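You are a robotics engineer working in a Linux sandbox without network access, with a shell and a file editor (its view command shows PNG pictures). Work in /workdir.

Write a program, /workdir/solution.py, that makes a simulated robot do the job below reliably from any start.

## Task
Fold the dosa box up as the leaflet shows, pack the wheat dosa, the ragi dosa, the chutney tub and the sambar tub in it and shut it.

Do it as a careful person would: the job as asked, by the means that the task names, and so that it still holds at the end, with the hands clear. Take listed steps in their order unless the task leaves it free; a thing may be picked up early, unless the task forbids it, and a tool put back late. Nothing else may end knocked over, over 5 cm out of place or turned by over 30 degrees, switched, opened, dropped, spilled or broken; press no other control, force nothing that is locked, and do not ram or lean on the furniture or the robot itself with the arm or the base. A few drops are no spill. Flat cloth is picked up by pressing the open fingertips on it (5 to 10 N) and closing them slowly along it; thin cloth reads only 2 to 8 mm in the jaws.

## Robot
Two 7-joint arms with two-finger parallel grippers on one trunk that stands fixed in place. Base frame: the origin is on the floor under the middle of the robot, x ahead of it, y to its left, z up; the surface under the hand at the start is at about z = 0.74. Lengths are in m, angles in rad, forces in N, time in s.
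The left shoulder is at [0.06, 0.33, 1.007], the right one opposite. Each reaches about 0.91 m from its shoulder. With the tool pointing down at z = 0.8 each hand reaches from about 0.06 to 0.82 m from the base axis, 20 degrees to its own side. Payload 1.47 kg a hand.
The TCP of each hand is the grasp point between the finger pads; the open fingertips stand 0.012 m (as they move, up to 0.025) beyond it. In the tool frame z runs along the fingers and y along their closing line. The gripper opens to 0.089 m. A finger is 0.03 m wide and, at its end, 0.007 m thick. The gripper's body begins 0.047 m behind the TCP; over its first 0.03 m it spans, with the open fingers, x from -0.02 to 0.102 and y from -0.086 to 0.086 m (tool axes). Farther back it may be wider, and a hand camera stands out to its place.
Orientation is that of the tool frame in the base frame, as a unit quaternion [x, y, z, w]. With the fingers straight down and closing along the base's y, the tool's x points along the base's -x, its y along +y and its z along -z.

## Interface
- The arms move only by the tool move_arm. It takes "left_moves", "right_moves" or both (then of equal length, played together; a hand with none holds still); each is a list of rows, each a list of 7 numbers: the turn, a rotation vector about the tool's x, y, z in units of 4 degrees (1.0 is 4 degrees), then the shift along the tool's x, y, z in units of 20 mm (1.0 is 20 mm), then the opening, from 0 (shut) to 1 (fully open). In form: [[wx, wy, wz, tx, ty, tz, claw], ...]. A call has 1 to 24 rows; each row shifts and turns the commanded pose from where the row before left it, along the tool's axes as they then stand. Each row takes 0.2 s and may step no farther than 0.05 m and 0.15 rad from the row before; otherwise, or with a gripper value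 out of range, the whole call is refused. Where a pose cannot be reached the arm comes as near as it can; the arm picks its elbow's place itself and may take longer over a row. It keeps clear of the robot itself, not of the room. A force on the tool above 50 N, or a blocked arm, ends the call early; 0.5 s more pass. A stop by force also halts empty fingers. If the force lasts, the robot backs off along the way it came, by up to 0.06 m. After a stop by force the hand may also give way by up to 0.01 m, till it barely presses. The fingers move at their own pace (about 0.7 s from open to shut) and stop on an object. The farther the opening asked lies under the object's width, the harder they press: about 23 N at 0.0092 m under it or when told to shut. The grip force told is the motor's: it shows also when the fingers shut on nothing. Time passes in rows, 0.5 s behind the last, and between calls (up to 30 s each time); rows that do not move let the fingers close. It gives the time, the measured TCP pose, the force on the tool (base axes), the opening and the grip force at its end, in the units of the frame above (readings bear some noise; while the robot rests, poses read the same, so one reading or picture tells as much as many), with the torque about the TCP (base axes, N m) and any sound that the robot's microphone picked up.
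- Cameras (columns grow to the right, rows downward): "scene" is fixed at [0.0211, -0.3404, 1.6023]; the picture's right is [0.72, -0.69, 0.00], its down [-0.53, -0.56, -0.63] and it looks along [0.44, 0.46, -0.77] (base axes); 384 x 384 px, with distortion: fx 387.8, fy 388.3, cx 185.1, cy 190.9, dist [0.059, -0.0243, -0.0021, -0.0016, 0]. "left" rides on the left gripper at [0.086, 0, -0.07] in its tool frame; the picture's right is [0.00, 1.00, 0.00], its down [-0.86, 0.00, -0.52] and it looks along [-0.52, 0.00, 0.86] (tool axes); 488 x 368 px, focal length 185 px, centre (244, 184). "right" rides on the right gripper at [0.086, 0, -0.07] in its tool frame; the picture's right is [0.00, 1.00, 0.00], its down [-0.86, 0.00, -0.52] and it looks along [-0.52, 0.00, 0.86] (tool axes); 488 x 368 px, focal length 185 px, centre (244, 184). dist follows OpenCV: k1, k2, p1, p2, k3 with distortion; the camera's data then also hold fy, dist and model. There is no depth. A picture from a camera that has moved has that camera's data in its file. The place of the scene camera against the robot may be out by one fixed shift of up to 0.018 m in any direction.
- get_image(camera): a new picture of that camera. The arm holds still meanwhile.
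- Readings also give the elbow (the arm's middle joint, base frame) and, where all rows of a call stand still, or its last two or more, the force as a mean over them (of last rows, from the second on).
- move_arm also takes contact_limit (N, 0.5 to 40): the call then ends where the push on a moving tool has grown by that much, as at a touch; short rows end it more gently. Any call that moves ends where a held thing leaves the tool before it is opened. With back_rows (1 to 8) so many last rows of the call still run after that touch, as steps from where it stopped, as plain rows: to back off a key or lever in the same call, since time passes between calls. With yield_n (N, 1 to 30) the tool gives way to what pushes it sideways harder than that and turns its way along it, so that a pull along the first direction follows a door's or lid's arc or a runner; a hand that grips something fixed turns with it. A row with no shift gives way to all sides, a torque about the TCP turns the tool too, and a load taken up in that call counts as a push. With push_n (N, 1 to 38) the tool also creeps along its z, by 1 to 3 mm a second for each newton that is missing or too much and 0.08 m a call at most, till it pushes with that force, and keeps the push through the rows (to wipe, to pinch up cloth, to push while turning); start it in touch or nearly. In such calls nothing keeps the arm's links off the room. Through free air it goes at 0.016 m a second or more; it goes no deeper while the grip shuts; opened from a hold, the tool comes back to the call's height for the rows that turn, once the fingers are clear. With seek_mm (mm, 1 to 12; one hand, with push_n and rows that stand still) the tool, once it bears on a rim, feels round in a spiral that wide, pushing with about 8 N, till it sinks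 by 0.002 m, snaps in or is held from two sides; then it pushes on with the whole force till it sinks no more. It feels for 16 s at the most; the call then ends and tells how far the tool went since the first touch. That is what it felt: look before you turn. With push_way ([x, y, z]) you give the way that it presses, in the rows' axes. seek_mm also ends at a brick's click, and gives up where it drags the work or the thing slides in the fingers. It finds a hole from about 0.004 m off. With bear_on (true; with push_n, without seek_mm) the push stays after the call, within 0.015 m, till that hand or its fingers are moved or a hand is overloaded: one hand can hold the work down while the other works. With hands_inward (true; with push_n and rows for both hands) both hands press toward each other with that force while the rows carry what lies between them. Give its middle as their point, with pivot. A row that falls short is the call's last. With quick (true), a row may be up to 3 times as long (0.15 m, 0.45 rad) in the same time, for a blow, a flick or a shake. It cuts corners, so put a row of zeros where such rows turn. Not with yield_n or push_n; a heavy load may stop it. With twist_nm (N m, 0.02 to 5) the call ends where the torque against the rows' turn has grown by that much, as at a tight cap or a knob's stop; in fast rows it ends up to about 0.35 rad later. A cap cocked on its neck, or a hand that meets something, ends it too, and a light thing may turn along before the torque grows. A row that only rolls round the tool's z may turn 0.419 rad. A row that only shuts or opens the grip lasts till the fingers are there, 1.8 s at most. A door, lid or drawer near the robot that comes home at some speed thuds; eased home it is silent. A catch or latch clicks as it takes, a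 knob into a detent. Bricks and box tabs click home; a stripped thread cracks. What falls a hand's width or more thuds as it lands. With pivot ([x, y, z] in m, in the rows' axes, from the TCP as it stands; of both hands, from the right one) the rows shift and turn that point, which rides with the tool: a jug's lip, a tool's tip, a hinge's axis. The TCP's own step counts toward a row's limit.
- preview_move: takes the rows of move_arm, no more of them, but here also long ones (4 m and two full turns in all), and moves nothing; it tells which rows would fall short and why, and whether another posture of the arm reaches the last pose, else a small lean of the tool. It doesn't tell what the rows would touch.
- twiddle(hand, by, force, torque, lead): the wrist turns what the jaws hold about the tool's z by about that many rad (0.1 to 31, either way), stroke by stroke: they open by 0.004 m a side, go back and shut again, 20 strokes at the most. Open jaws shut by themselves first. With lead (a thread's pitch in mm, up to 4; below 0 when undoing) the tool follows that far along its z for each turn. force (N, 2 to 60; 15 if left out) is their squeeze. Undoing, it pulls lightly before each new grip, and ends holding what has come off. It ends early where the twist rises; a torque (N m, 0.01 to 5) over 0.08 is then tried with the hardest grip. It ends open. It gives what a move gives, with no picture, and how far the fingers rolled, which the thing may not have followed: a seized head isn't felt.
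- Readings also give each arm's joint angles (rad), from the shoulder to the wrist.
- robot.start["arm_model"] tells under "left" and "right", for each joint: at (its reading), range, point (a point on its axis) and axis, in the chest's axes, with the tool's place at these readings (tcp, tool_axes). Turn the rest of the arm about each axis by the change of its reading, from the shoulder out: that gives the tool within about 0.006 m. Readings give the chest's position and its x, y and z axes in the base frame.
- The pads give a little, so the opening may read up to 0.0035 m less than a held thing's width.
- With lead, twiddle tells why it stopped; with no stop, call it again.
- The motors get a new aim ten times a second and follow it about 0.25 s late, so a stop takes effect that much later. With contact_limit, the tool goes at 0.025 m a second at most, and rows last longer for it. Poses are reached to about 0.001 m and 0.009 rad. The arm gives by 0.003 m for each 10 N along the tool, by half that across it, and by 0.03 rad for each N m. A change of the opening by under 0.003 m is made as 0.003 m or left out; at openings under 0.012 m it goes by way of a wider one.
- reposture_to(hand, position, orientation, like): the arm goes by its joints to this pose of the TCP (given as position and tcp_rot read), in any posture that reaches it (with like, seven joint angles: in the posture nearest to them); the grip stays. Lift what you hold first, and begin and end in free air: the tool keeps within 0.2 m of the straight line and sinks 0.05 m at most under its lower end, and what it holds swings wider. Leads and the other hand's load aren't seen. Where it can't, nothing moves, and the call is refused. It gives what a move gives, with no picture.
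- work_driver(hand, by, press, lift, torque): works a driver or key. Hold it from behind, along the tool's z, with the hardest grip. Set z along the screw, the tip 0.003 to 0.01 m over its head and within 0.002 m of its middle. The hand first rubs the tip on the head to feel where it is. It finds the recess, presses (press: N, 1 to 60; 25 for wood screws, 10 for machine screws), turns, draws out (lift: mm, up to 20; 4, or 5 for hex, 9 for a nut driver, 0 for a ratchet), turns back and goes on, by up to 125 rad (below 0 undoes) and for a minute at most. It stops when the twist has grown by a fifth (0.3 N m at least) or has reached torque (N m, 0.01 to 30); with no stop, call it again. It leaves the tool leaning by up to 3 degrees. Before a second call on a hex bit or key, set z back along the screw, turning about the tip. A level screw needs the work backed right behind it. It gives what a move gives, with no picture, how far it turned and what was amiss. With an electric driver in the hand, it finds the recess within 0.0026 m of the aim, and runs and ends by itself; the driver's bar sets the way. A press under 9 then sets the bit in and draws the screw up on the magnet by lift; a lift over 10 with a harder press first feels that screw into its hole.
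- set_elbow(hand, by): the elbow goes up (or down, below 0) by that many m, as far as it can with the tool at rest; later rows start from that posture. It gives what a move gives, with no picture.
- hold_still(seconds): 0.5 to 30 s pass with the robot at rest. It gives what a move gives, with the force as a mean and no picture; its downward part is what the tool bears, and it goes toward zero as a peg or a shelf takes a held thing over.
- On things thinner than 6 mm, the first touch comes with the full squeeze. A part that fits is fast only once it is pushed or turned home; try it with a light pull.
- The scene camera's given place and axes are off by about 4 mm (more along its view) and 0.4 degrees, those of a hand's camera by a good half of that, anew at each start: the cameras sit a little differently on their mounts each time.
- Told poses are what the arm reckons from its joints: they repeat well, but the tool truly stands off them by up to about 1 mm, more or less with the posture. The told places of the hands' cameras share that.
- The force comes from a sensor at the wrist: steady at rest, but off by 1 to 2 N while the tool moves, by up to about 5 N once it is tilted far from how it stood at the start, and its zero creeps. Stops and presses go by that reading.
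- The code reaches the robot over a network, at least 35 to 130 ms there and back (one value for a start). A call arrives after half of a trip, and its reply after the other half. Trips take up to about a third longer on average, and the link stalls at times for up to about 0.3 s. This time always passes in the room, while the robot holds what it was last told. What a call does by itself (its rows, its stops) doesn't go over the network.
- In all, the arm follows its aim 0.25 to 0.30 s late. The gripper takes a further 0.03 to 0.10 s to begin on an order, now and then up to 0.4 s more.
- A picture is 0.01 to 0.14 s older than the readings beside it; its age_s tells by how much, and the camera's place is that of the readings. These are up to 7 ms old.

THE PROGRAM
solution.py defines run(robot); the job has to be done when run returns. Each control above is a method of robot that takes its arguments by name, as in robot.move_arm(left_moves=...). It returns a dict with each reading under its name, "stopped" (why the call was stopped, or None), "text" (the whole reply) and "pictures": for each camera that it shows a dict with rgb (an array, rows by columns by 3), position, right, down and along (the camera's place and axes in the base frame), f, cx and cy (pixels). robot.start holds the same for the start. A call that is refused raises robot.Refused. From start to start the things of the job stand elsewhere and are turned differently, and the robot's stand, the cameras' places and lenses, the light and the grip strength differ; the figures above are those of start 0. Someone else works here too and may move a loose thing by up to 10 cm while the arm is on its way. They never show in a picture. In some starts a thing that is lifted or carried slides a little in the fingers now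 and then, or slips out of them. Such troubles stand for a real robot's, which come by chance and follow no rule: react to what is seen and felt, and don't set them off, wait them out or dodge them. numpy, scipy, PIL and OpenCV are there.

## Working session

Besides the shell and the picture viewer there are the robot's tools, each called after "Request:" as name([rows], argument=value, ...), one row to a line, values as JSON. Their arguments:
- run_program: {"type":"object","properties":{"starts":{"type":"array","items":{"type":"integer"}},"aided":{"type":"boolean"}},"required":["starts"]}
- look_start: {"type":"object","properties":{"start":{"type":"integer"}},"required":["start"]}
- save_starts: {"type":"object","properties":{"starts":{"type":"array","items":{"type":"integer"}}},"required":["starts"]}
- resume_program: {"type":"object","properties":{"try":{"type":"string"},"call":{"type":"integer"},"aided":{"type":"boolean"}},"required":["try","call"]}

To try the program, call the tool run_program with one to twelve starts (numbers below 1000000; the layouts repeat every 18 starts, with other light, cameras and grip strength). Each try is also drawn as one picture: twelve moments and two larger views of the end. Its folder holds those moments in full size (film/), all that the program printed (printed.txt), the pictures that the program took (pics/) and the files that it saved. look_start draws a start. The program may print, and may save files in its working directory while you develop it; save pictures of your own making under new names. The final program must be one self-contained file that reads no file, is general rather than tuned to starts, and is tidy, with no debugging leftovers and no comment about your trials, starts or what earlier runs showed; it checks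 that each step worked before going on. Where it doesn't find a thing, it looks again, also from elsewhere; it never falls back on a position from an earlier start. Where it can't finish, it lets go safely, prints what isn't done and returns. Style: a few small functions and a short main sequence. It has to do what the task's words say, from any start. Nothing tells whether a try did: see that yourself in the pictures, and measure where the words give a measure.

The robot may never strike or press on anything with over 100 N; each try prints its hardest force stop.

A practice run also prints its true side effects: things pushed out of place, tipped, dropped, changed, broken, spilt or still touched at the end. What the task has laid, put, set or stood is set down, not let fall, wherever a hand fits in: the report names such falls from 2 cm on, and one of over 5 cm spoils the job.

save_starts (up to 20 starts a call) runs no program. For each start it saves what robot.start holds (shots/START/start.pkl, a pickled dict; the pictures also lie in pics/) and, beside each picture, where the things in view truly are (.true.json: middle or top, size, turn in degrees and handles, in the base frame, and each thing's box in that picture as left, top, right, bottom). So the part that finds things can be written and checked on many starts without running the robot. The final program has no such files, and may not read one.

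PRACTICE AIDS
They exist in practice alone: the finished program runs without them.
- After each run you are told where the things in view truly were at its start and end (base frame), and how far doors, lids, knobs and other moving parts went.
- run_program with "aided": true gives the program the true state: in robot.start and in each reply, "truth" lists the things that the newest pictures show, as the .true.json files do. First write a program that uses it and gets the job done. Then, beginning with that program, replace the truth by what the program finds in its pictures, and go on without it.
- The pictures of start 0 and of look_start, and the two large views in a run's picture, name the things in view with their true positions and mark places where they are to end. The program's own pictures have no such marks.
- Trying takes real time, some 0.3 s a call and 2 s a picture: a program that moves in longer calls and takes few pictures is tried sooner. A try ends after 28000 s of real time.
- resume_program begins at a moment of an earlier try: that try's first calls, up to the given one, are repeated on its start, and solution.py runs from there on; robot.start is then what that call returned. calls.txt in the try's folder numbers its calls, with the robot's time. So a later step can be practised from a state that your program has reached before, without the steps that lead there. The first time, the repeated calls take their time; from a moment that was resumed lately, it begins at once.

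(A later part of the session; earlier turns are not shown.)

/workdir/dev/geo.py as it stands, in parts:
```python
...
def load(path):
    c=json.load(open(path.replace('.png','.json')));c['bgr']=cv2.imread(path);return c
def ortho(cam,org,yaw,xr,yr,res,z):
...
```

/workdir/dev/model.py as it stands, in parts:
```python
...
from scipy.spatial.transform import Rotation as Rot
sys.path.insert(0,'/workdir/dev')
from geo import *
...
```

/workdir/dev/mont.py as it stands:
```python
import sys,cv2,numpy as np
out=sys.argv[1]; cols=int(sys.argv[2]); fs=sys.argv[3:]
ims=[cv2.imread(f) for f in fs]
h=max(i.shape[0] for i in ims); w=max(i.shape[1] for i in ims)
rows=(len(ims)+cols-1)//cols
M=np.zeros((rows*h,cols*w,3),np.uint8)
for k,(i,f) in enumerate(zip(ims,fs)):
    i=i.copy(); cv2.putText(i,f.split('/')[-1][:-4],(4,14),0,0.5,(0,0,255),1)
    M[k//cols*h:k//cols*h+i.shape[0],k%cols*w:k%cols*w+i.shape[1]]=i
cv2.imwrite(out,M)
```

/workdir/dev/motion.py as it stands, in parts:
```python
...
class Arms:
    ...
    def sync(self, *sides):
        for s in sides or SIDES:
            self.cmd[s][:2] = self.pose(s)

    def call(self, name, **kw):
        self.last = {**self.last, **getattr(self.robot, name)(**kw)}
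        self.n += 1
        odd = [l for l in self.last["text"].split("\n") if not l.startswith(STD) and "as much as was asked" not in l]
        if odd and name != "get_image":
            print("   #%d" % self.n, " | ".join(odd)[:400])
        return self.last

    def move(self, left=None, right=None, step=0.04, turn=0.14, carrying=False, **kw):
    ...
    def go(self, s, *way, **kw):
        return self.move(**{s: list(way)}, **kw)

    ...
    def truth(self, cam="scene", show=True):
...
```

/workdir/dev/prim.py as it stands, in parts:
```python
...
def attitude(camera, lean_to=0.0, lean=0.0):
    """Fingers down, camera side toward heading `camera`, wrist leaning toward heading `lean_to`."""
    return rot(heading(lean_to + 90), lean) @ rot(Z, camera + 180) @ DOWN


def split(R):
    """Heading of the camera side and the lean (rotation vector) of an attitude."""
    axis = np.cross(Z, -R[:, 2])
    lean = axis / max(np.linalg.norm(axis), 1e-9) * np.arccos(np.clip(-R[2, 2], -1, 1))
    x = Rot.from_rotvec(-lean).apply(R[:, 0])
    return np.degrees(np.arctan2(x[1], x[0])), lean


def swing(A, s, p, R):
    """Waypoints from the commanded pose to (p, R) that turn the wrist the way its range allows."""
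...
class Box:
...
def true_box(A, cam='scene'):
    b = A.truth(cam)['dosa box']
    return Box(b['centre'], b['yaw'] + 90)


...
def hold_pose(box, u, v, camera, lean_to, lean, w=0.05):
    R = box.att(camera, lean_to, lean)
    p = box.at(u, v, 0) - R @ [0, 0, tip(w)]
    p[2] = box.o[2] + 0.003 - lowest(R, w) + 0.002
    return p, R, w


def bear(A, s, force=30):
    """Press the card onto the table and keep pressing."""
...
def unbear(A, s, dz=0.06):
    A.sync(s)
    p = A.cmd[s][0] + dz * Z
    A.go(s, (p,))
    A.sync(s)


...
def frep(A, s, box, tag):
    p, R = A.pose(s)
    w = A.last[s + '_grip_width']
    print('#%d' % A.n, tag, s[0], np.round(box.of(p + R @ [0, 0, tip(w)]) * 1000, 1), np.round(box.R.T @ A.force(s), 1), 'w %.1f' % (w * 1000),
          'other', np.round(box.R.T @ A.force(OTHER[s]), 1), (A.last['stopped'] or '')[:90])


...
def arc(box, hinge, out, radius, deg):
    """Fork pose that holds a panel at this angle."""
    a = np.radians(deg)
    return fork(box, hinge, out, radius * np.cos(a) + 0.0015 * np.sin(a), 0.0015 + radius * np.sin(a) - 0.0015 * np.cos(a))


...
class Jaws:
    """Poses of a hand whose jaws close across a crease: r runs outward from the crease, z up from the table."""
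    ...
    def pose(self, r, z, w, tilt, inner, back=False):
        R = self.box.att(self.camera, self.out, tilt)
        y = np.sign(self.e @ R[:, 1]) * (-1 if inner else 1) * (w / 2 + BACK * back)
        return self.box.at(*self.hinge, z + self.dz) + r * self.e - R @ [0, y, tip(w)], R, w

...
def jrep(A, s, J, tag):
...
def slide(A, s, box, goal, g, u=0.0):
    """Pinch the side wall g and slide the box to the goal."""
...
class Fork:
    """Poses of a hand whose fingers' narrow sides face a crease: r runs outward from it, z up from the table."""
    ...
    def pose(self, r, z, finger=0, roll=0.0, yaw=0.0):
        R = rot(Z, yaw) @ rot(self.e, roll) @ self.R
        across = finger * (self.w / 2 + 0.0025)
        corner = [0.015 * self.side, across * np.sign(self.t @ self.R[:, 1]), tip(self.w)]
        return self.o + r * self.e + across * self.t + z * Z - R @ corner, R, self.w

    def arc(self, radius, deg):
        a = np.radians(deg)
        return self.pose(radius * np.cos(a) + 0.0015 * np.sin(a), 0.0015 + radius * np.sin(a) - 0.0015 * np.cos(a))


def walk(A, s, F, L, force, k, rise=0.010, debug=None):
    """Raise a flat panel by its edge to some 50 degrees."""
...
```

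Request:
resume_program(try="runs/025_start0", call=111, aided=true)

```text
start 0: the program ran to its end; ended at 221 s after 28 calls; force stops 0; side effects: dosa box is still touched; picture: runs/026_start0/film.png
truly, at the start (base frame, m): dosa box middle [0.447, 0.21, 0.741], turned -105.0 degrees; wheat dosa middle [0.412, -0.051, 0.765], turned -161.0 degrees; dosa box inside top [0.448, 0.209, 0.743], turned -105.0 degrees; ragi dosa middle [0.431, -0.118, 0.765], turned -166.0 degrees; chutney tub middle [0.501, -0.195, 0.767], turned -164.0 degrees; sambar tub middle [0.414, -0.221, 0.767], turned -164.0 degrees; dosa box left back ear middle [0.586, 0.302, 0.741], turned to 0.0 degrees (shut 90.0, open 0.0); dosa box back wall middle [0.554, 0.181, 0.741], turned to -0.0 degrees (shut 90.0, open 0.0); dosa box left lid wing middle [0.688, 0.264, 0.741], turned to 0.0 degrees (shut 90.0, open 0.0); dosa box lid middle [0.656, 0.154, 0.741], turned to 0.0 degrees (shut 90.0, open 0.0); dosa box left side middle [0.479, 0.331, 0.741], turned to 0.0 degrees (shut 90.0, open 0.0); parts board middle [0.438, -0.141, 0.745], turned -164.0 degrees; dosa box right back ear middle [0.521, 0.06, 0.741], turned to 0.0 degrees (shut 90.0, open 0.0); dosa box lid flap middle [0.753, 0.127, 0.741], turned to 0.0 degrees (shut 90.0, open 0.0); dosa box right lid wing middle [0.629, 0.041, 0.741], turned to 0.0 degrees (shut 90.0, open 0.0); dosa box right side middle [0.414, 0.088, 0.741], turned to 0.0 degrees (shut 90.0, open 0.0)
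truly, at the end (base frame, m): dosa box middle [0.5, 0.187, 0.741], turned -105.0 degrees; wheat dosa middle [0.412, -0.051, 0.765], turned -161.0 degrees; dosa box inside top [0.502, 0.186, 0.743], turned -105.0 degrees; ragi dosa middle [0.431, -0.118, 0.765], turned -166.0 degrees; chutney tub middle [0.501, -0.195, 0.767], turned -164.0 degrees; sambar tub middle [0.414, -0.221, 0.767], turned -164.0 degrees; dosa box right back ear middle [0.563, 0.091, 0.767], turned to 85.2 degrees (shut 90.0, open 0.0); dosa box right side middle [0.473, 0.087, 0.766], turned to 86.7 degrees (shut 90.0, open 0.0); dosa box inner wall middle [0.407, 0.212, 0.801], turned to 30.7 degrees (shut 90.0, open 0.0); dosa box back wall middle [0.607, 0.158, 0.741], turned to 0.0 degrees (shut 90.0, open 0.0); dosa box wall top middle [0.389, 0.217, 0.783], turned to 56.9 degrees (shut 90.0, open 0.0); dosa box front wall middle [0.402, 0.213, 0.76], turned to 51.7 degrees (shut 90.0, open 0.0); dosa box right front ear middle [0.398, 0.138, 0.767], turned to 84.7 degrees (shut 90.0, open 0.0); dosa box left back ear middle [0.604, 0.237, 0.767], turned to 81.9 degrees (shut 90.0, open 0.0); dosa box left front ear middle [0.437, 0.28, 0.767], turned to 85.4 degrees (shut 90.0, open 0.0); dosa box left side middle [0.527, 0.286, 0.766], turned to 87.5 degrees (shut 90.0, open 0.0)
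truly, parts that move: dosa box left back ear turns from 90 (shut) to 0 (open) degrees: 0 at the start, 0 to 82 on the way, 81.9 at the end; dosa box back wall turns from 90 (shut) to 0 (open) degrees: -0 at the start, -0 to -0 on the way, 0 at the end; dosa box left lid wing turns from 90 (shut) to 0 (open) degrees: 0 at the start, 0 to 0 on the way, 0 at the end; dosa box lid turns from 90 (shut) to 0 (open) degrees: 0 at the start, 0 to 0 on the way, 0 at the end; dosa box left side turns from 90 (shut) to 0 (open) degrees: 0 at the start, 0 to 90.2 on the way, 87.5 at the end; dosa box right back ear turns from 90 (shut) to 0 (open) degrees: 0 at the start, 0 to 85.2 on the way, 85.2 at the end; dosa box lid flap turns from 90 (shut) to 0 (open) degrees: 0 at the start, 0 to 0 on the way, 0 at the end; dosa box right lid wing turns from 90 (shut) to 0 (open) degrees: 0 at the start, 0 to 0 on the way, 0 at the end
   truth ([0.5, 0.186, 0.741], -105.0, 0) fw=45 iw=1 lbe=82 lfe=83 ls=85 rbe=85 rfe=82 rs=84 wt=1
#2 over out [ 8.6 92.6] in [ 8.6 92.6] F r,z 1.3 0.4 grip 18.1 other [-2.4 -3.2 29.6]
   truth ([0.5, 0.186, 0.741], -105.0, 0) fw=90 iw=4 lbe=82 lfe=90 ls=83 rbe=85 rfe=90 rs=83 wt=4
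#4 over out [-22.2  86.1] in [-22.2  86.1] F r,z 3.9 2.1 grip 18.2 other [-2.4 -3.  29.4]
   truth ([0.5, 0.186, 0.741], -105.0, 0) fw=92 iw=13 lbe=82 lfe=106 ls=83 rbe=85 rfe=104 rs=82 wt=23
#6 over out [-27.   75.1] in [-27.   75.1] F r,z 0.6 5.7 grip 17.8 other [-2.3 -3.  29.4]
   truth ([0.5, 0.186, 0.741], -105.0, 0) fw=92 iw=13 lbe=82 lfe=103 ls=83 rbe=85 rfe=102 rs=82 wt=39
#8 over out [-29.2  65.4] in [-29.2  65.4] F r,z -0.7 5.7 grip 18.1 other [-2.3 -2.9 29.2]
   truth ([0.5, 0.186, 0.741], -105.0, 0) fw=91 iw=13 lbe=82 lfe=98 ls=83 rbe=85 rfe=98 rs=82 wt=54
#10 over out [-30.4  56.4] in [-30.4  56.4] F r,z -1.3 6.6 grip 17.9 other [-2.2 -2.9 29.4]
   truth ([0.5, 0.186, 0.741], -105.0, 0) fw=90 iw=17 lbe=82 lfe=97 ls=85 rbe=85 rfe=97 rs=85 wt=67
#12 open out [12.3 54.6] in [-29.5  55.1] F r,z -0.9 4.7 grip 0.7 other [-2.1 -2.7 29.2]
   truth ([0.5, 0.186, 0.741], -105.0, 0) fw=89 iw=12 lbe=82 lfe=95 ls=87 rbe=85 rfe=95 rs=87 wt=74
#14 down out [ 8.7 46.7] in [-30.  47.] F r,z 0.1 5.1 grip 0.3 other [-2.  -2.7 29.3]
   truth ([0.5, 0.187, 0.741], -105.0, 0) fw=90 iw=14 lbe=82 lfe=95 ls=89 rbe=85 rfe=95 rs=89 wt=86
#16 down out [ 3.2 39.4] in [-29.3  39.9] F r,z -0.6 7.2 grip 0.4 other [-1.9 -2.8 29.2]
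   truth ([0.5, 0.187, 0.741], -105.0, 0) fw=90 iw=16 lbe=82 lfe=91 ls=90 rbe=85 rfe=92 rs=90 wt=98
#18 down out [ 1.5 33.3] in [-26.1  33.6] F r,z 1.1 10.0 grip 2.0 other [-2.1 -3.1 29.5]
   truth ([0.5, 0.187, 0.741], -105.0, 0) fw=90 iw=30 lbe=82 lfe=90 ls=90 rbe=85 rfe=91 rs=90 wt=98
#20 down out [ 1.  28.9] in [-19.8  29. ] F r,z 2.5 12.5 grip 5.4 other [-1.6 -2.4 29.1]
   truth ([0.5, 0.187, 0.741], -105.0, 0) fw=90 iw=50 lbe=82 lfe=90 ls=90 rbe=85 rfe=90 rs=90 wt=98
#22 down out [ 0.9 27.2] in [-17.4  27.3] F r,z 4.8 18.1 grip 13.4 other [-1.5 -2.2 28.9]
   truth ([0.5, 0.187, 0.741], -105.0, 0) fw=90 iw=58 lbe=82 lfe=90 ls=90 rbe=85 rfe=90 rs=90 wt=98
#24 squeeze out [ 0.9 27.2] in [-17.4  27.3] F r,z 5.3 22.8 grip 23.0 other [-1.3 -2.  28.7]
   truth ([0.5, 0.187, 0.741], -105.0, 0) fw=90 iw=58 lbe=82 lfe=90 ls=90 rbe=85 rfe=90 rs=90 wt=98
   truth ([0.5, 0.187, 0.741], -105.0, 0) fw=52 iw=31 lbe=82 lfe=85 ls=88 rbe=85 rfe=85 rs=87 wt=57
```

```bash
cd /workdir; python dev/mont.py /tmp/m.png 3 $(ls runs/026_start0/pics/*.png | tail -8 | sed -n '1,2p;4,5p;7,8p'); tail -12 runs/026_start0/calls.txt
```

```text
128 210.9 s get_image
129 212.5 s move_arm
130 212.6 s get_image
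131 214.0 s move_arm
132 214.0 s get_image
133 215.4 s move_arm
134 215.5 s get_image
135 216.7 s move_arm
136 216.8 s get_image
137 219.4 s move_arm
138 220.7 s move_arm
139 220.7 s get_image
```

View /tmp/m.png

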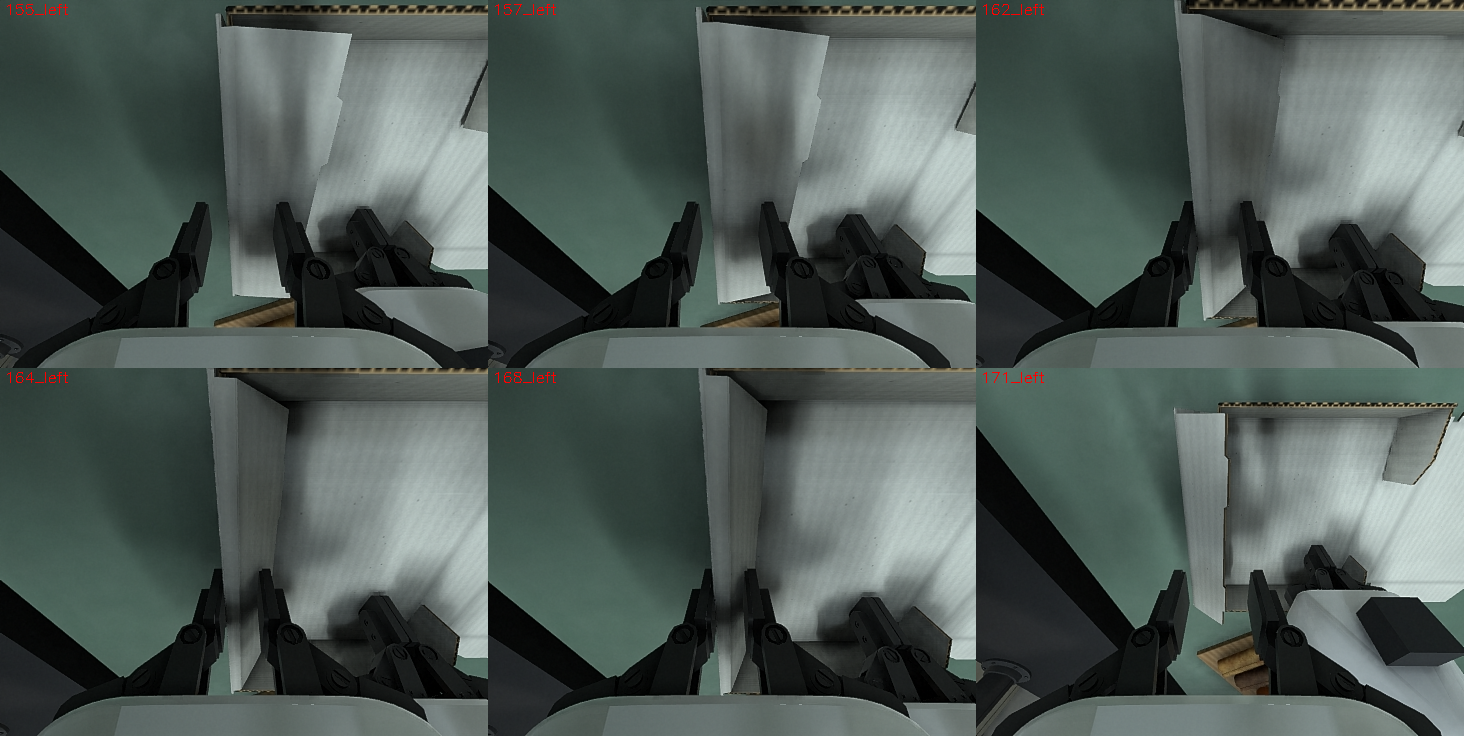

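```bash
cd /workdir
cat > dev/t15.py <<'E'

def run(robot):
    A = Arms(robot)
    s, h = 'left', 'right'
    box = true_box(A, 'left')
    J = Jaws(box, (-0.0865, 0.0), 180, 90)
    P = lambda r, z, w=0, t=0: J.pose(r / 1000, z / 1000, w / 1000, t, True)
    for q in ((-27, 25, 29), (-27, 17, 29), (-27, 10, 29), (-24, 10, 25.5), (-21, 10, 22.5)):
        A.go(s, P(*q), (), (), step=0.003); jrep(A, s, J, 'down'); A.truth(s)
    for r, z in ((-17, 11), (-13, 13), (-10, 15), (-8.5, 17)):
        A.go(s, (P(r, z, 1.5 - r)[0], None, 0.0), (), ()); jrep(A, s, J, 'squeeze'); A.truth(s)
    A.go(s, (None, None, 0.04), (), (), ())
    A.go(s, (A.cmd[s][0] + 0.1 * Z,)); A.truth(s)
E
cat dev/motion.py dev/prim.py dev/t15.py > solution.py
```

```text
(no output)
```

Request:
resume_program(try="runs/026_start0", call=129, aided=true)

```text
start 0: the program ran to its end; ended at 231 s after 22 calls; force stops 0; side effects: dosa box is still touched; picture: runs/027_start0/film.png
truly, at the start (base frame, m): dosa box middle [0.447, 0.21, 0.741], turned -105.0 degrees; wheat dosa middle [0.412, -0.051, 0.765], turned -161.0 degrees; dosa box inside top [0.448, 0.209, 0.743], turned -105.0 degrees; ragi dosa middle [0.431, -0.118, 0.765], turned -166.0 degrees; chutney tub middle [0.501, -0.195, 0.767], turned -164.0 degrees; sambar tub middle [0.414, -0.221, 0.767], turned -164.0 degrees; dosa box left back ear middle [0.586, 0.302, 0.741], turned to 0.0 degrees (shut 90.0, open 0.0); dosa box back wall middle [0.554, 0.181, 0.741], turned to -0.0 degrees (shut 90.0, open 0.0); dosa box left lid wing middle [0.688, 0.264, 0.741], turned to 0.0 degrees (shut 90.0, open 0.0); dosa box lid middle [0.656, 0.154, 0.741], turned to 0.0 degrees (shut 90.0, open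 0.0); dosa box left side middle [0.479, 0.331, 0.741], turned to 0.0 degrees (shut 90.0, open 0.0); parts board middle [0.438, -0.141, 0.745], turned -164.0 degrees; dosa box right back ear middle [0.521, 0.06, 0.741], turned to 0.0 degrees (shut 90.0, open 0.0); dosa box lid flap middle [0.753, 0.127, 0.741], turned to 0.0 degrees (shut 90.0, open 0.0); dosa box right lid wing middle [0.629, 0.041, 0.741], turned to 0.0 degrees (shut 90.0, open 0.0); dosa box right side middle [0.414, 0.088, 0.741], turned to 0.0 degrees (shut 90.0, open 0.0)
truly, at the end (base frame, m): dosa box middle [0.498, 0.187, 0.741], turned -105.0 degrees; wheat dosa middle [0.412, -0.051, 0.765], turned -161.0 degrees; dosa box inside top [0.5, 0.187, 0.743], turned -105.0 degrees; ragi dosa middle [0.431, -0.118, 0.765], turned -166.0 degrees; chutney tub middle [0.501, -0.195, 0.767], turned -164.0 degrees; sambar tub middle [0.414, -0.221, 0.767], turned -164.0 degrees; dosa box right back ear middle [0.562, 0.094, 0.766], turned to 85.2 degrees (shut 90.0, open 0.0); dosa box right side middle [0.473, 0.089, 0.766], turned to 89.9 degrees (shut 90.0, open 0.0); dosa box wall top middle [0.418, 0.208, 0.79], turned to 77.9 degrees (shut 90.0, open 0.0); dosa box back wall middle [0.606, 0.16, 0.741], turned to 0.0 degrees (shut 90.0, open 0.0); dosa box inner wall middle [0.421, 0.207, 0.767], turned to 101.1 degrees (shut 90.0, open 0.0); dosa box front wall middle [0.414, 0.209, 0.766], turned to 89.5 degrees (shut 90.0, open 0.0); dosa box left back ear middle [0.601, 0.238, 0.765], turned to 81.9 degrees (shut 90.0, open 0.0); dosa box left side middle [0.524, 0.286, 0.766], turned to 90.1 degrees (shut 90.0, open 0.0); dosa box lid middle [0.708, 0.133, 0.742], turned to -0.0 degrees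 (shut 90.0, open 0.0); dosa box right lid wing middle [0.682, 0.021, 0.742], turned to 0.0 degrees (shut 90.0, open 0.0)
truly, parts that move: dosa box left back ear turns from 90 (shut) to 0 (open) degrees: 0 at the start, 0 to 82 on the way, 81.9 at the end; dosa box back wall turns from 90 (shut) to 0 (open) degrees: -0 at the start, -0 to 0.6 on the way, 0 at the end; dosa box left lid wing turns from 90 (shut) to 0 (open) degrees: 0 at the start, 0 to 0 on the way, 0 at the end; dosa box lid turns from 90 (shut) to 0 (open) degrees: 0 at the start, 0 to 0 on the way, -0 at the end; dosa box left side turns from 90 (shut) to 0 (open) degrees: 0 at the start, 0 to 90.2 on the way, 90.1 at the end; dosa box right back ear turns from 90 (shut) to 0 (open) degrees: 0 at the start, 0 to 85.2 on the way, 85.2 at the end; dosa box lid flap turns from 90 (shut) to 0 (open) degrees: 0 at the start, 0 to 0 on the way, 0 at the end; dosa box right lid wing turns from 90 (shut) to 0 (open) degrees: 0 at the start, 0 to 0 on the way, 0 at the end
   truth ([0.5, 0.187, 0.741], -105.0, 0) fw=90 iw=30 lbe=82 lfe=90 ls=90 rbe=85 rfe=91 rs=90 wt=98
#2 down out [ 2.6 23.9] in [-27.8  24.1] F r,z -1.3 5.4 grip 1.7 other [-1.7 -2.5 29.3]
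   truth ([0.5, 0.187, 0.741], -105.0, 0) fw=90 iw=42 lbe=82 lfe=90 ls=90 rbe=85 rfe=90 rs=90 wt=98
#4 down out [ 1.7 15.1] in [-27.1  15.3] F r,z -4.2 1.8 grip 2.6 other [-1.9 -2.6 29.2]
   truth ([0.5, 0.187, 0.741], -105.0, 0) fw=90 iw=52 lbe=82 lfe=90 ls=90 rbe=85 rfe=90 rs=90 wt=98
#6 down out [2.1 8.2] in [-26.4   8.4] F r,z -2.2 3.6 grip 1.4 other [-1.9 -2.6 29.2]
   truth ([0.5, 0.187, 0.741], -105.0, 0) fw=90 iw=57 lbe=82 lfe=90 ls=90 rbe=85 rfe=90 rs=90 wt=98
#8 down out [1.6 7.8] in [-24.8   8. ] F r,z -4.5 0.3 grip 2.6 other [-2.  -2.6 29.3]
   truth ([0.5, 0.187, 0.741], -105.0, 0) fw=90 iw=60 lbe=82 lfe=90 ls=90 rbe=85 rfe=90 rs=90 wt=98
#10 down out [1.7 8. ] in [-23.4   8.1] F r,z -6.6 0.2 grip 5.7 other [-1.9 -2.6 29.5]
   truth ([0.5, 0.187, 0.741], -105.0, 0) fw=89 iw=62 lbe=82 lfe=90 ls=90 rbe=85 rfe=90 rs=90 wt=97
#12 squeeze out [1.5 8.1] in [-18.6   8.4] F r,z -3.8 0.3 grip 17.5 other [-2.  -2.2 29.1]
   truth ([0.5, 0.187, 0.741], -105.0, 0) fw=89 iw=84 lbe=82 lfe=90 ls=90 rbe=85 rfe=90 rs=90 wt=82
#14 squeeze out [1.9 8.9] in [-7.7  8.9] F r,z -1.5 -2.1 grip 22.1 other [-2.6 -2.7 29.8]
   truth ([0.5, 0.187, 0.741], -105.0, 0) fw=90 iw=109 lbe=82 lfe=90 ls=90 rbe=85 rfe=90 rs=90 wt=72
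#16 squeeze out [2.1 8.9] in [-7.2  8.9] F r,z -6.5 -7.6 grip 21.7 other [-2.7 -2.9 29.7]
   truth ([0.499, 0.187, 0.741], -105.0, 0) fw=90 iw=108 lbe=82 lfe=90 ls=90 rbe=85 rfe=90 rs=90 wt=72
#18 squeeze out [ 3.  10.9] in [-6.6 10.9] F r,z -8.4 -10.8 grip 21.5 other [-3.7 -2.9 30.3]
   truth ([0.498, 0.187, 0.742], -105.0, 1) fw=90 iw=109 lbe=82 lfe=90 ls=90 rbe=85 rfe=90 rs=90 wt=72
   truth ([0.498, 0.187, 0.741], -105.0, 0) fw=90 iw=101 lbe=82 lfe=90 ls=90 rbe=85 rfe=90 rs=90 wt=78
```

```bash
cd /workdir
tail -2 runs/027_start0/calls.txt
python - <<'E'
import sys; sys.path.insert(0,'/workdir/dev')
from geo import *
ims=[]
for k in range(18):
    c=load('/workdir/shots/%d/pics/000_scene.png'%k)
    res=.0035
    im=ortho(c,(0,0),-np.pi/2,(-.75,.45),(.12,1.0),res,.74)
    P=lambda x,y:(int((-y+.75)/res),int((1.0-x)/res))
    for s in (.33,-.33): cv2.circle(im,P(.06,s),int(.69/res),(0,0,255),1)
    for x in (.3,.5,.7): cv2.line(im,P(x,.75),P(x,.72),(0,255,255),1)
    for y in (-.2,0,.2,.4,.6): cv2.line(im,P(.12,y),P(.15,y),(0,255,255),1)
    cv2.putText(im,str(k),(4,16),0,.6,(0,255,255),2); ims.append(im)
ims+= [ims[0]*0]*2
cv2.imwrite('/tmp/m.png',np.vstack([np.hstack(ims[i:i+5]) for i in range(0,20,5)]))
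E
```

```text
150 230.7 s move_arm
151 230.8 s get_image
```

View /tmp/m.png

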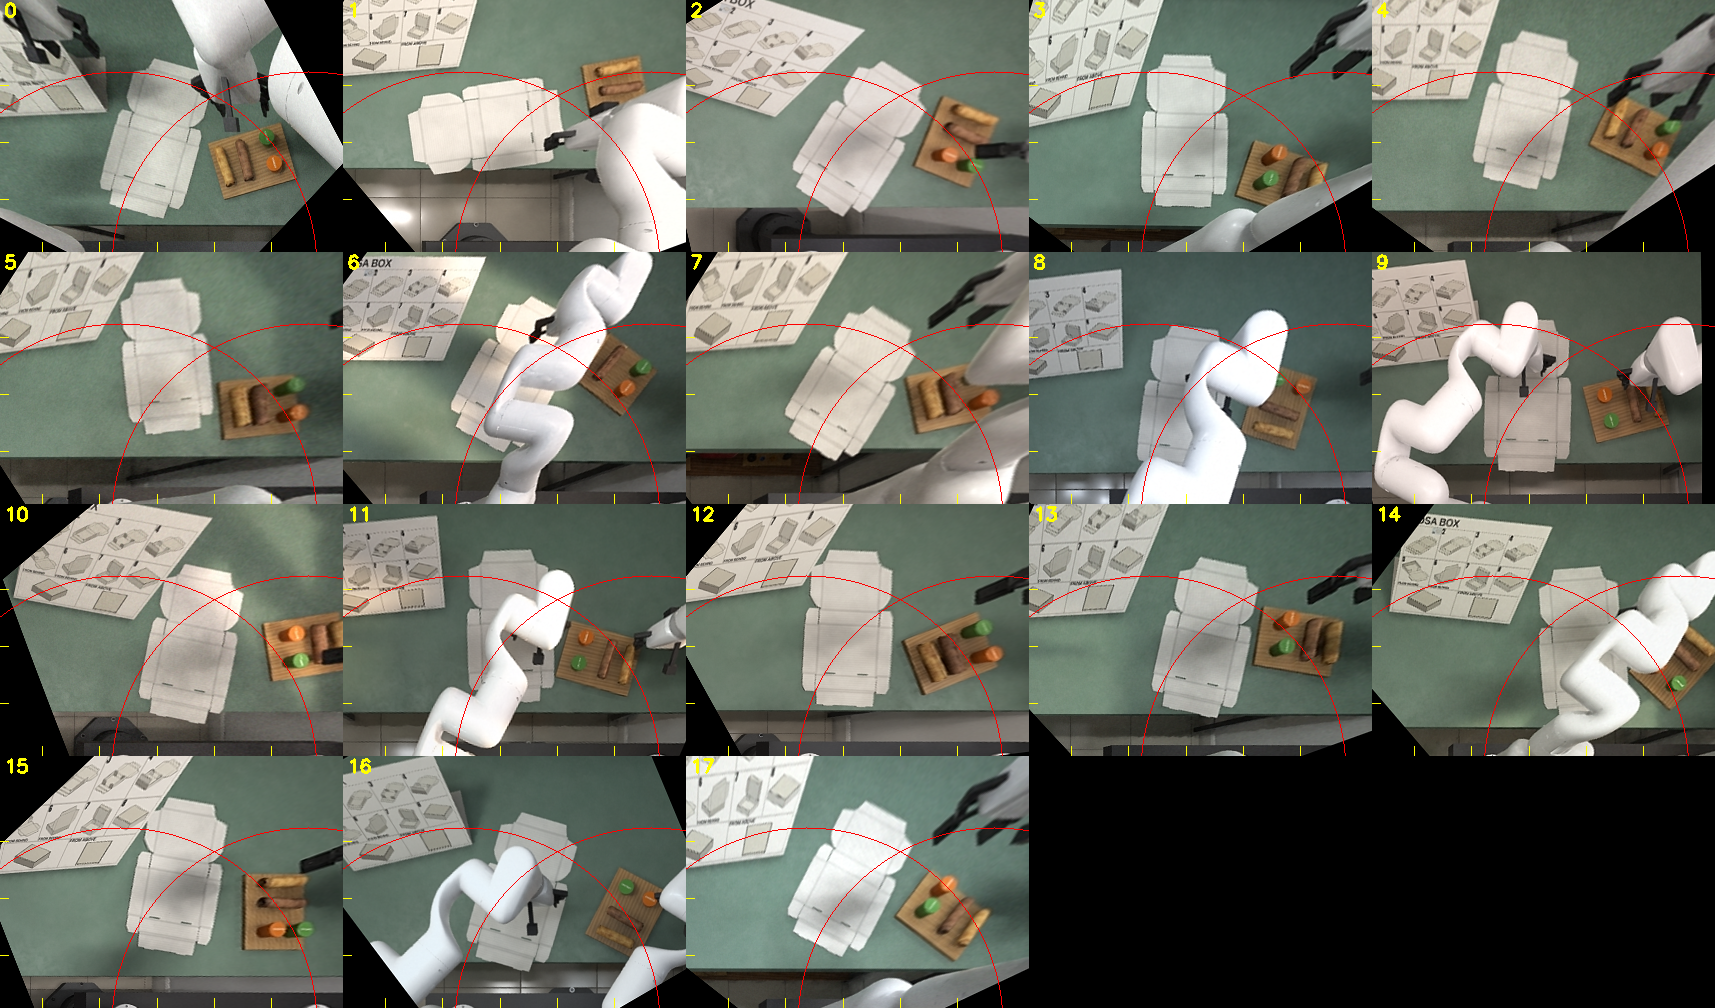

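```bash
cd /workdir; cat >> dev/prim.py <<'E'


PARK = {"left": np.array([0.38, 0.36, 0.90]), "right": np.array([0.42, -0.22, 0.90])}


def reach(A, z=0.87, **goals):
    """Bring hands to their poses over the top; a wrist that has far to turn does so at its parking place."""
    A.move(**{s: [(np.r_[A.cmd[s][0][:2], max(A.cmd[s][0][2], z)],)] for s in goals})
    far = {s: g for s, g in goals.items() if Rot.from_matrix(A.cmd[s][1].T @ g[1]).magnitude() > 0.8}
    if far:
        A.move(**{s: swing(A, s, PARK[s], attitude(split(A.cmd[s][1])[0]))[-1:] for s in far}, step=0.049)
        A.move(**{s: [(PARK[s], R, g[2]) for _, R in swing(A, s, PARK[s], attitude(split(g[1])[0]))] for s, g in far.items()}, turn=0.4)
    why = A.move(**{s: [(np.r_[p[:2], max(p[2], z)], R, w), (p, R, w)] for s, (p, R, w) in goals.items()}, step=0.045)
    A.sync(*goals)
    assert not why, why


def crease(A, s, h, box, hold, hinge, out, L, inward, force, peak, k=1):
    F = Fork(box, hinge, out, inward, 0.05)
    reach(A, **{h: hold, s: F.pose(L + 0.009, 0.005, k, 0, 3.6 * k)})
    print(A.last[s + '_joint angles'], A.last[h + '_joint angles'])
    bear(A, h)
    walk(A, s, F, L, force, k); A.truth(s)
    way = [F.arc(L - 0.009, a) for a in np.linspace(65, peak, 6)]
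    A.go(s, *way, step=0.006)
    A.call('hold_still', seconds=6); frep(A, s, box, 'held'); A.truth(s)
    A.go(s, *way[::-1], F.pose(0.025, 0.08), step=0.02)
    A.sync(s)
    unbear(A, h)
    A.truth(s)
E
cat > dev/t16.py <<'E'

def run(robot):
    A = Arms(robot)
    s, h = 'left', 'right'
    box = true_box(A, 'left')
    J = Jaws(box, (-0.0865, 0.0), 180, 90)
    A.go(s, J.pose(-0.0035, 0.07, 0, 0, True), J.pose(-0.0035, 0.056, 0, 0, True))
    A.go(s, (), (), (), (), push_n=25); print(A.last['text']); A.truth(s)
    unbear(A, s); unbear(A, h); A.truth(s)
    A.go(h, (PARK[h],))
    box = true_box(A, 'left')
    slide(A, s, box, Box((0.385, 0.17), -10), 1)
    box = true_box(A, 'left')
    crease(A, 'left', 'right', box, hold_pose(box, 0.2275, -0.06, -90, -100, 20, 0), (0.2275, 0.0965), 90, 0.0395, True, 10, 145)
    box = true_box(A, 'left')
    crease(A, 'right', 'left', box, hold_pose(box, 0.2275, 0.04, 90, 90, 10, 0), (0.2275, -0.0965), -90, 0.0395, False, 10, 145)
    box = true_box(A, 'left')
    crease(A, 'left', 'right', box, hold_pose(box, 0.19, -0.03, -120, -120, 20, 0), (0.297, 0.02), 0, 0.04, False, 11, 173)
E
cat dev/motion.py dev/prim.py dev/t16.py > solution.py
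```

```text
(no output)
```

Request:
resume_program(try="runs/027_start0", call=151, aided=true)

```text
start 0: the program crashed; ended at 326 s after 58 calls; force stops 0; side effects: none; picture: runs/028_start0/film.png
truly, at the start (base frame, m): dosa box middle [0.447, 0.21, 0.741], turned -105.0 degrees; wheat dosa middle [0.412, -0.051, 0.765], turned -161.0 degrees; dosa box inside top [0.448, 0.209, 0.743], turned -105.0 degrees; ragi dosa middle [0.431, -0.118, 0.765], turned -166.0 degrees; chutney tub middle [0.501, -0.195, 0.767], turned -164.0 degrees; sambar tub middle [0.414, -0.221, 0.767], turned -164.0 degrees; dosa box left back ear middle [0.586, 0.302, 0.741], turned to 0.0 degrees (shut 90.0, open 0.0); dosa box back wall middle [0.554, 0.181, 0.741], turned to -0.0 degrees (shut 90.0, open 0.0); dosa box left lid wing middle [0.688, 0.264, 0.741], turned to 0.0 degrees (shut 90.0, open 0.0); dosa box lid middle [0.656, 0.154, 0.741], turned to 0.0 degrees (shut 90.0, open 0.0); dosa box left side middle [0.479, 0.331, 0.741], turned to 0.0 degrees (shut 90.0, open 0.0); parts board middle [0.438, -0.141, 0.745], turned -164.0 degrees; dosa box right back ear middle [0.521, 0.06, 0.741], turned to 0.0 degrees (shut 90.0, open 0.0); dosa box lid flap middle [0.753, 0.127, 0.741], turned to 0.0 degrees (shut 90.0, open 0.0); dosa box right lid wing middle [0.629, 0.041, 0.741], turned to 0.0 degrees (shut 90.0, open 0.0); dosa box right side middle [0.414, 0.088, 0.741], turned to 0.0 degrees (shut 90.0, open 0.0)
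truly, at the end (base frame, m): dosa box middle [0.391, 0.178, 0.742], turned -101.0 degrees; wheat dosa middle [0.412, -0.051, 0.765], turned -161.0 degrees; dosa box inside top [0.393, 0.177, 0.743], turned -101.0 degrees; ragi dosa middle [0.431, -0.118, 0.765], turned -166.0 degrees; chutney tub middle [0.501, -0.195, 0.767], turned -164.0 degrees; sambar tub middle [0.414, -0.221, 0.767], turned -164.0 degrees; dosa box lid flap middle [0.703, 0.119, 0.742], turned to 0.1 degrees (shut 90.0, open 0.0); dosa box lid middle [0.604, 0.138, 0.741], turned to 0.0 degrees (shut 90.0, open 0.0); dosa box right lid wing middle [0.586, 0.027, 0.752], turned to 35.3 degrees (shut 90.0, open 0.0); dosa box right back ear middle [0.461, 0.088, 0.766], turned to 85.2 degrees (shut 90.0, open 0.0); dosa box back wall middle [0.5, 0.157, 0.742], turned to -0.0 degrees (shut 90.0, open 0.0); dosa box left lid wing middle [0.625, 0.234, 0.76], turned to 86.5 degrees (shut 90.0, open 0.0); dosa box left back ear middle [0.491, 0.235, 0.765], turned to 81.9 degrees (shut 90.0, open 0.0); dosa box right side middle [0.372, 0.078, 0.766], turned to 89.6 degrees (shut 90.0, open 0.0); dosa box left side middle [0.41, 0.278, 0.766], turned to 90.1 degrees (shut 90.0, open 0.0); dosa box wall top middle [0.309, 0.193, 0.789], turned to 91.4 degrees (shut 90.0, open 0.0)
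truly, parts that move: dosa box left back ear turns from 90 (shut) to 0 (open) degrees: 0 at the start, 0 to 81.9 on the way, 81.9 at the end; dosa box back wall turns from 90 (shut) to 0 (open) degrees: -0 at the start, -0.3 to 0.6 on the way, -0 at the end; dosa box left lid wing turns from 90 (shut) to 0 (open) degrees: 0 at the start, 0 to 147.2 on the way, 86.5 at the end; dosa box lid turns from 90 (shut) to 0 (open) degrees: 0 at the start, 0 to 0.2 on the way, 0 at the end; dosa box left side turns from 90 (shut) to 0 (open) degrees: 0 at the start, 0 to 90.2 on the way, 90.1 at the end; dosa box right back ear turns from 90 (shut) to 0 (open) degrees: 0 at the start, 0 to 85.2 on the way, 85.2 at the end; dosa box lid flap turns from 90 (shut) to 0 (open) degrees: 0 at the start, 0 to 0.1 on the way, 0.1 at the end; dosa box right lid wing turns from 90 (shut) to 0 (open) degrees: 0 at the start, 0 to 35.3 on the way, 35.3 at the end
rolled l [227.9 151.5   5.5] [-1.4  9.3 -0.3] w 49.9 other [-8.6 -6.3 30. ] 
#26 passed l [230.6 150.8   5.3] [-1.1 10.2  0.9] w 49.9 other [-8.2 -6.2 29.3] 
#27 ridden l [230.  139.6  20.6] [1.3 8.3 1.5] w 49.9 other [-7.9 -6.1 29.3] 
   truth ([0.387, 0.171, 0.742], -100.0, 0) lbe=82 llw=45 ls=90 rbe=85 rs=90
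#30 held l [227.8  82.4  21.5] [-0.2  2.9  1.6] w 50.5 other [-7.7 -5.7 29. ] 
   truth ([0.387, 0.171, 0.742], -100.0, 0) iw=88 lbe=82 llw=147 ls=90 rbe=85 rs=90
   truth ([0.387, 0.171, 0.742], -100.0, 0) iw=88 lbe=82 llw=87 ls=90 rbe=85 rs=90
   truth ([0.387, 0.171, 0.742], -100.0, 0) iw=88 lbe=82 llw=87 ls=90 rbe=85 rs=90
[0.86, 0.749, -0.412, 1.63, 0.374, 0.841, 1.979] [-2.285, -0.808, 2.356, 1.721, 0.894, 0.995, 1.063]
   bear left [-5.7 -0.8 16.9]
#43 edge r [ 230.5 -154.3    0.4] [ 0.3 -7.9  2.3] w 50.5 other [-9.1 -2.  30.2] 
#44 rolled r [ 230.  -148.7    6. ] [ 0.9 -5.8  0.7] w 49.9 other [-7.3 -0.5 29.6] 
#45 passed r [ 227.7 -151.2    5.9] [  1.4 -10.3   1.3] w 49.9 other [-6.6  0.2 29.8] 
#46 ridden r [ 229.1 -145.3   16.4] [  0.9 -11.6  -1.9] w 49.9 other [-4.7  1.5 28.9] 
   truth ([0.392, 0.177, 0.742], -101.0, 0) iw=88 lbe=82 llw=86 ls=90 rbe=85 rlw=23 rs=90
#49 held r [225.2 -79.2  25.5] [ 0.3 -0.1 -0.4] w 49.9 other [-4.8  3.4 30.1] 
   truth ([0.393, 0.178, 0.742], -101.0, 0) iw=88 lbe=82 llw=86 ls=90 rbe=85 rlw=35 rs=90
   truth ([0.391, 0.178, 0.742], -101.0, 0) lbe=82 llw=86 ls=90 rbe=85 rlw=35 rs=90
   truth ([0.391, 0.178, 0.742], -101.0, 0) lbe=82 llw=86 ls=90 rbe=85 rlw=35 rs=90
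   #58 left hand out of reach, approached as far as the arm can: row 10 (row 10: the arm is stretched; short by 0.005 m and 0.0 rad)
Traceback (most recent call last):
  File "solution.py", line 459, in run
    crease(A, 'left', 'right', box, hold_pose(box, 0.19, -0.03, -120, -120, 20, 0), (0.297, 0.02), 0, 0.04, False, 11, 173)
    ~~~~~~^^^^^^^^^^^^^^^^^^^^^^^^^^^^^^^^^^^^^^^^^^^^^^^^^^^^^^^^^^^^^^^^^^^^^^^^^^^^^^^^^^^^^^^^^^^^^^^^^^^^^^^^^^^^^^^^^
  File "solution.py", line 431, in crease
    reach(A, **{h: hold, s: F.pose(L + 0.009, 0.005, k, 0, 3.6 * k)})
    ~~~~~^^^^^^^^^^^^^^^^^^^^^^^^^^^^^^^^^^^^^^^^^^^^^^^^^^^^^^^^^^^^
  File "solution.py", line 426, in reach
    assert not why, why
           ^^^^^^^
AssertionError: short
```

```bash
cd /workdir; head -42 runs/028_start0/printed.txt | cut -c1-250; ls runs/028_start0/pics/*.png | tail -14 | tr '\n' ' '; python dev/mont.py /tmp/m.png 3 $(ls runs/028_start0/pics/*.png | tail -8 | sed -n '1,3p;5,7p')
```

```text
   truth ([0.498, 0.187, 0.741], -105.0, 0) fw=90 iw=101 lbe=82 ls=90 rbe=85 rs=90 wt=78
   #3 heard: click, click
time: 233.4
left_position: [0.4189, 0.2082, 0.8148]
left_tcp_rot: [0.793, 0.609, -0.002, 0.0]
left_ft_force: [-9.9, 3.3, 24.5]
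left_mean force: [-7.48, 2.48, 19.3]
left_ft_torque: [0.06, 0.18, 0.02]
left_grip_width: 0.0
left_gripper_force: 16.7
left_joint angles: [-0.712, -0.031, 1.042, 2.559, 0.054, 0.604, 1.595]
left_elbow: [0.103, 0.3068, 1.3011]
right_position: [0.5239, 0.1304, 0.7694]
right_tcp_rot: [-0.606, 0.789, 0.054, 0.082]
right_ft_force: [-2.4, -0.6, 27.9]
right_mean force: [-2.78, -0.9, 28.67]
right_still pressing with: 30
right_ft_torque: [-0.2, 0.18, 0.01]
right_grip_width: 0.0
right_gripper_force: 16.8
right_joint angles: [0.969, 0.777, -0.253, 1.581, 0.428, 0.665, 2.313]
right_elbow: [0.208, -0.1379, 1.1799]
left joints allow a turn about the tool's z of: [4.538, -1.396]
chest position: [-0.0011, -0.0002, 1.0068]
chest axes: [[1.0, 0.0, 0.0011], [0.0, 1.0, 0.0002], [-0.0011, -0.0002, 1.0]]
heard: click, click
   truth ([0.498, 0.187, 0.741], -105.0, 0) fw=91 iw=88 lbe=82 lfe=91 ls=90 rbe=85 rs=90 wt=91
   truth ([0.497, 0.186, 0.741], -104.0, 0) fw=89 iw=88 lbe=82 ls=90 rbe=85 rs=90 wt=91
   truth ([0.497, 0.184, 0.741], -104.0, 0) fw=89 iw=88 lbe=82 ls=90 rbe=85 rs=90 wt=91
#12 pinch l p [0.5207 0.2825 0.7831] err [ 0.4  0.7 -0.6] [-0.3  0.5  0. ] F [-0.4 -0.2  0.4] w 0.0028 19.5
#13 moved l p [0.4029 0.2709 0.7833] err [ 0.3  0.9 -1.2] [0.  0.2 0.1] F [-0.4 -0.2  0.3] w 0.0028 19.8
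   truth ([0.386, 0.171, 0.742], -100.0, 0) fw=89 iw=88 lbe=82 lfe=90 ls=90 rbe=85 rs=90 wt=91
[-0.206, 0.646, 0.307, 1.777, -0.265, 0.752, -1.445] [0.815, 0.768, -0.262, 1.616, 0.703, 0.588, 1.84]
   bear right [-2.3 -1.4 10.3]
#24 edge l [227.9 152.9   0.1] [-1.4  8.1  1.4] w 50.5 other [-8.5 -5.8 29.2] 
#25 rolled l [227.9 151.5   5.5] [-1.4  9.3 -0.3] w 49.9 other [-8.6 -6.3 30. ] 
#26 passed l [230.6 150.8   5.3] [-1.1 10.2  0.9] w 49.9 other [-8.2 -6.2 29.3] 
#27 ridden l [230.  139.6  20.6] [1.3 8.3 1.5] w 49.9 other [-7.9 -6.1 29.3] 
   truth ([0.387, 0.171, 0.742], -100.0, 0) lbe=82 llw=45 ls=90 rbe=85 rs=90
#30 held l [227.8  82.4  21.5] [-0.2  2.9  1.6] w 50.5 other [-7.7 -5.7 29. ] 
   truth ([0.387, 0.171, 0.742], -100.0, 0) iw=88 lbe=82 llw=147 ls=90 rbe=85 rs=90
   truth ([0.387, 0.171, 0.742], -100.0, 0) iw=88 lbe=82 llw=87 ls=90 rbe=85 rs=90
runs/028_start0/pics/187_left.png runs/028_start0/pics/188_left.png runs/028_start0/pics/191_left.png runs/028_start0/pics/195_left.png runs/028_start0/pics/197_left.png runs/028_start0/pics/205_left.png runs/028_start0/pics/218_left.png runs/028_start0/pics/222_left.png runs/028_start0/pics/225_left.png runs/028_start0/pics/226_left.png runs/028_start0/pics/239_right.png runs/028_start0/pics/243_right.png runs/028_start0/pics/246_right.png runs/028_start0/pics/247_left.png 
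```

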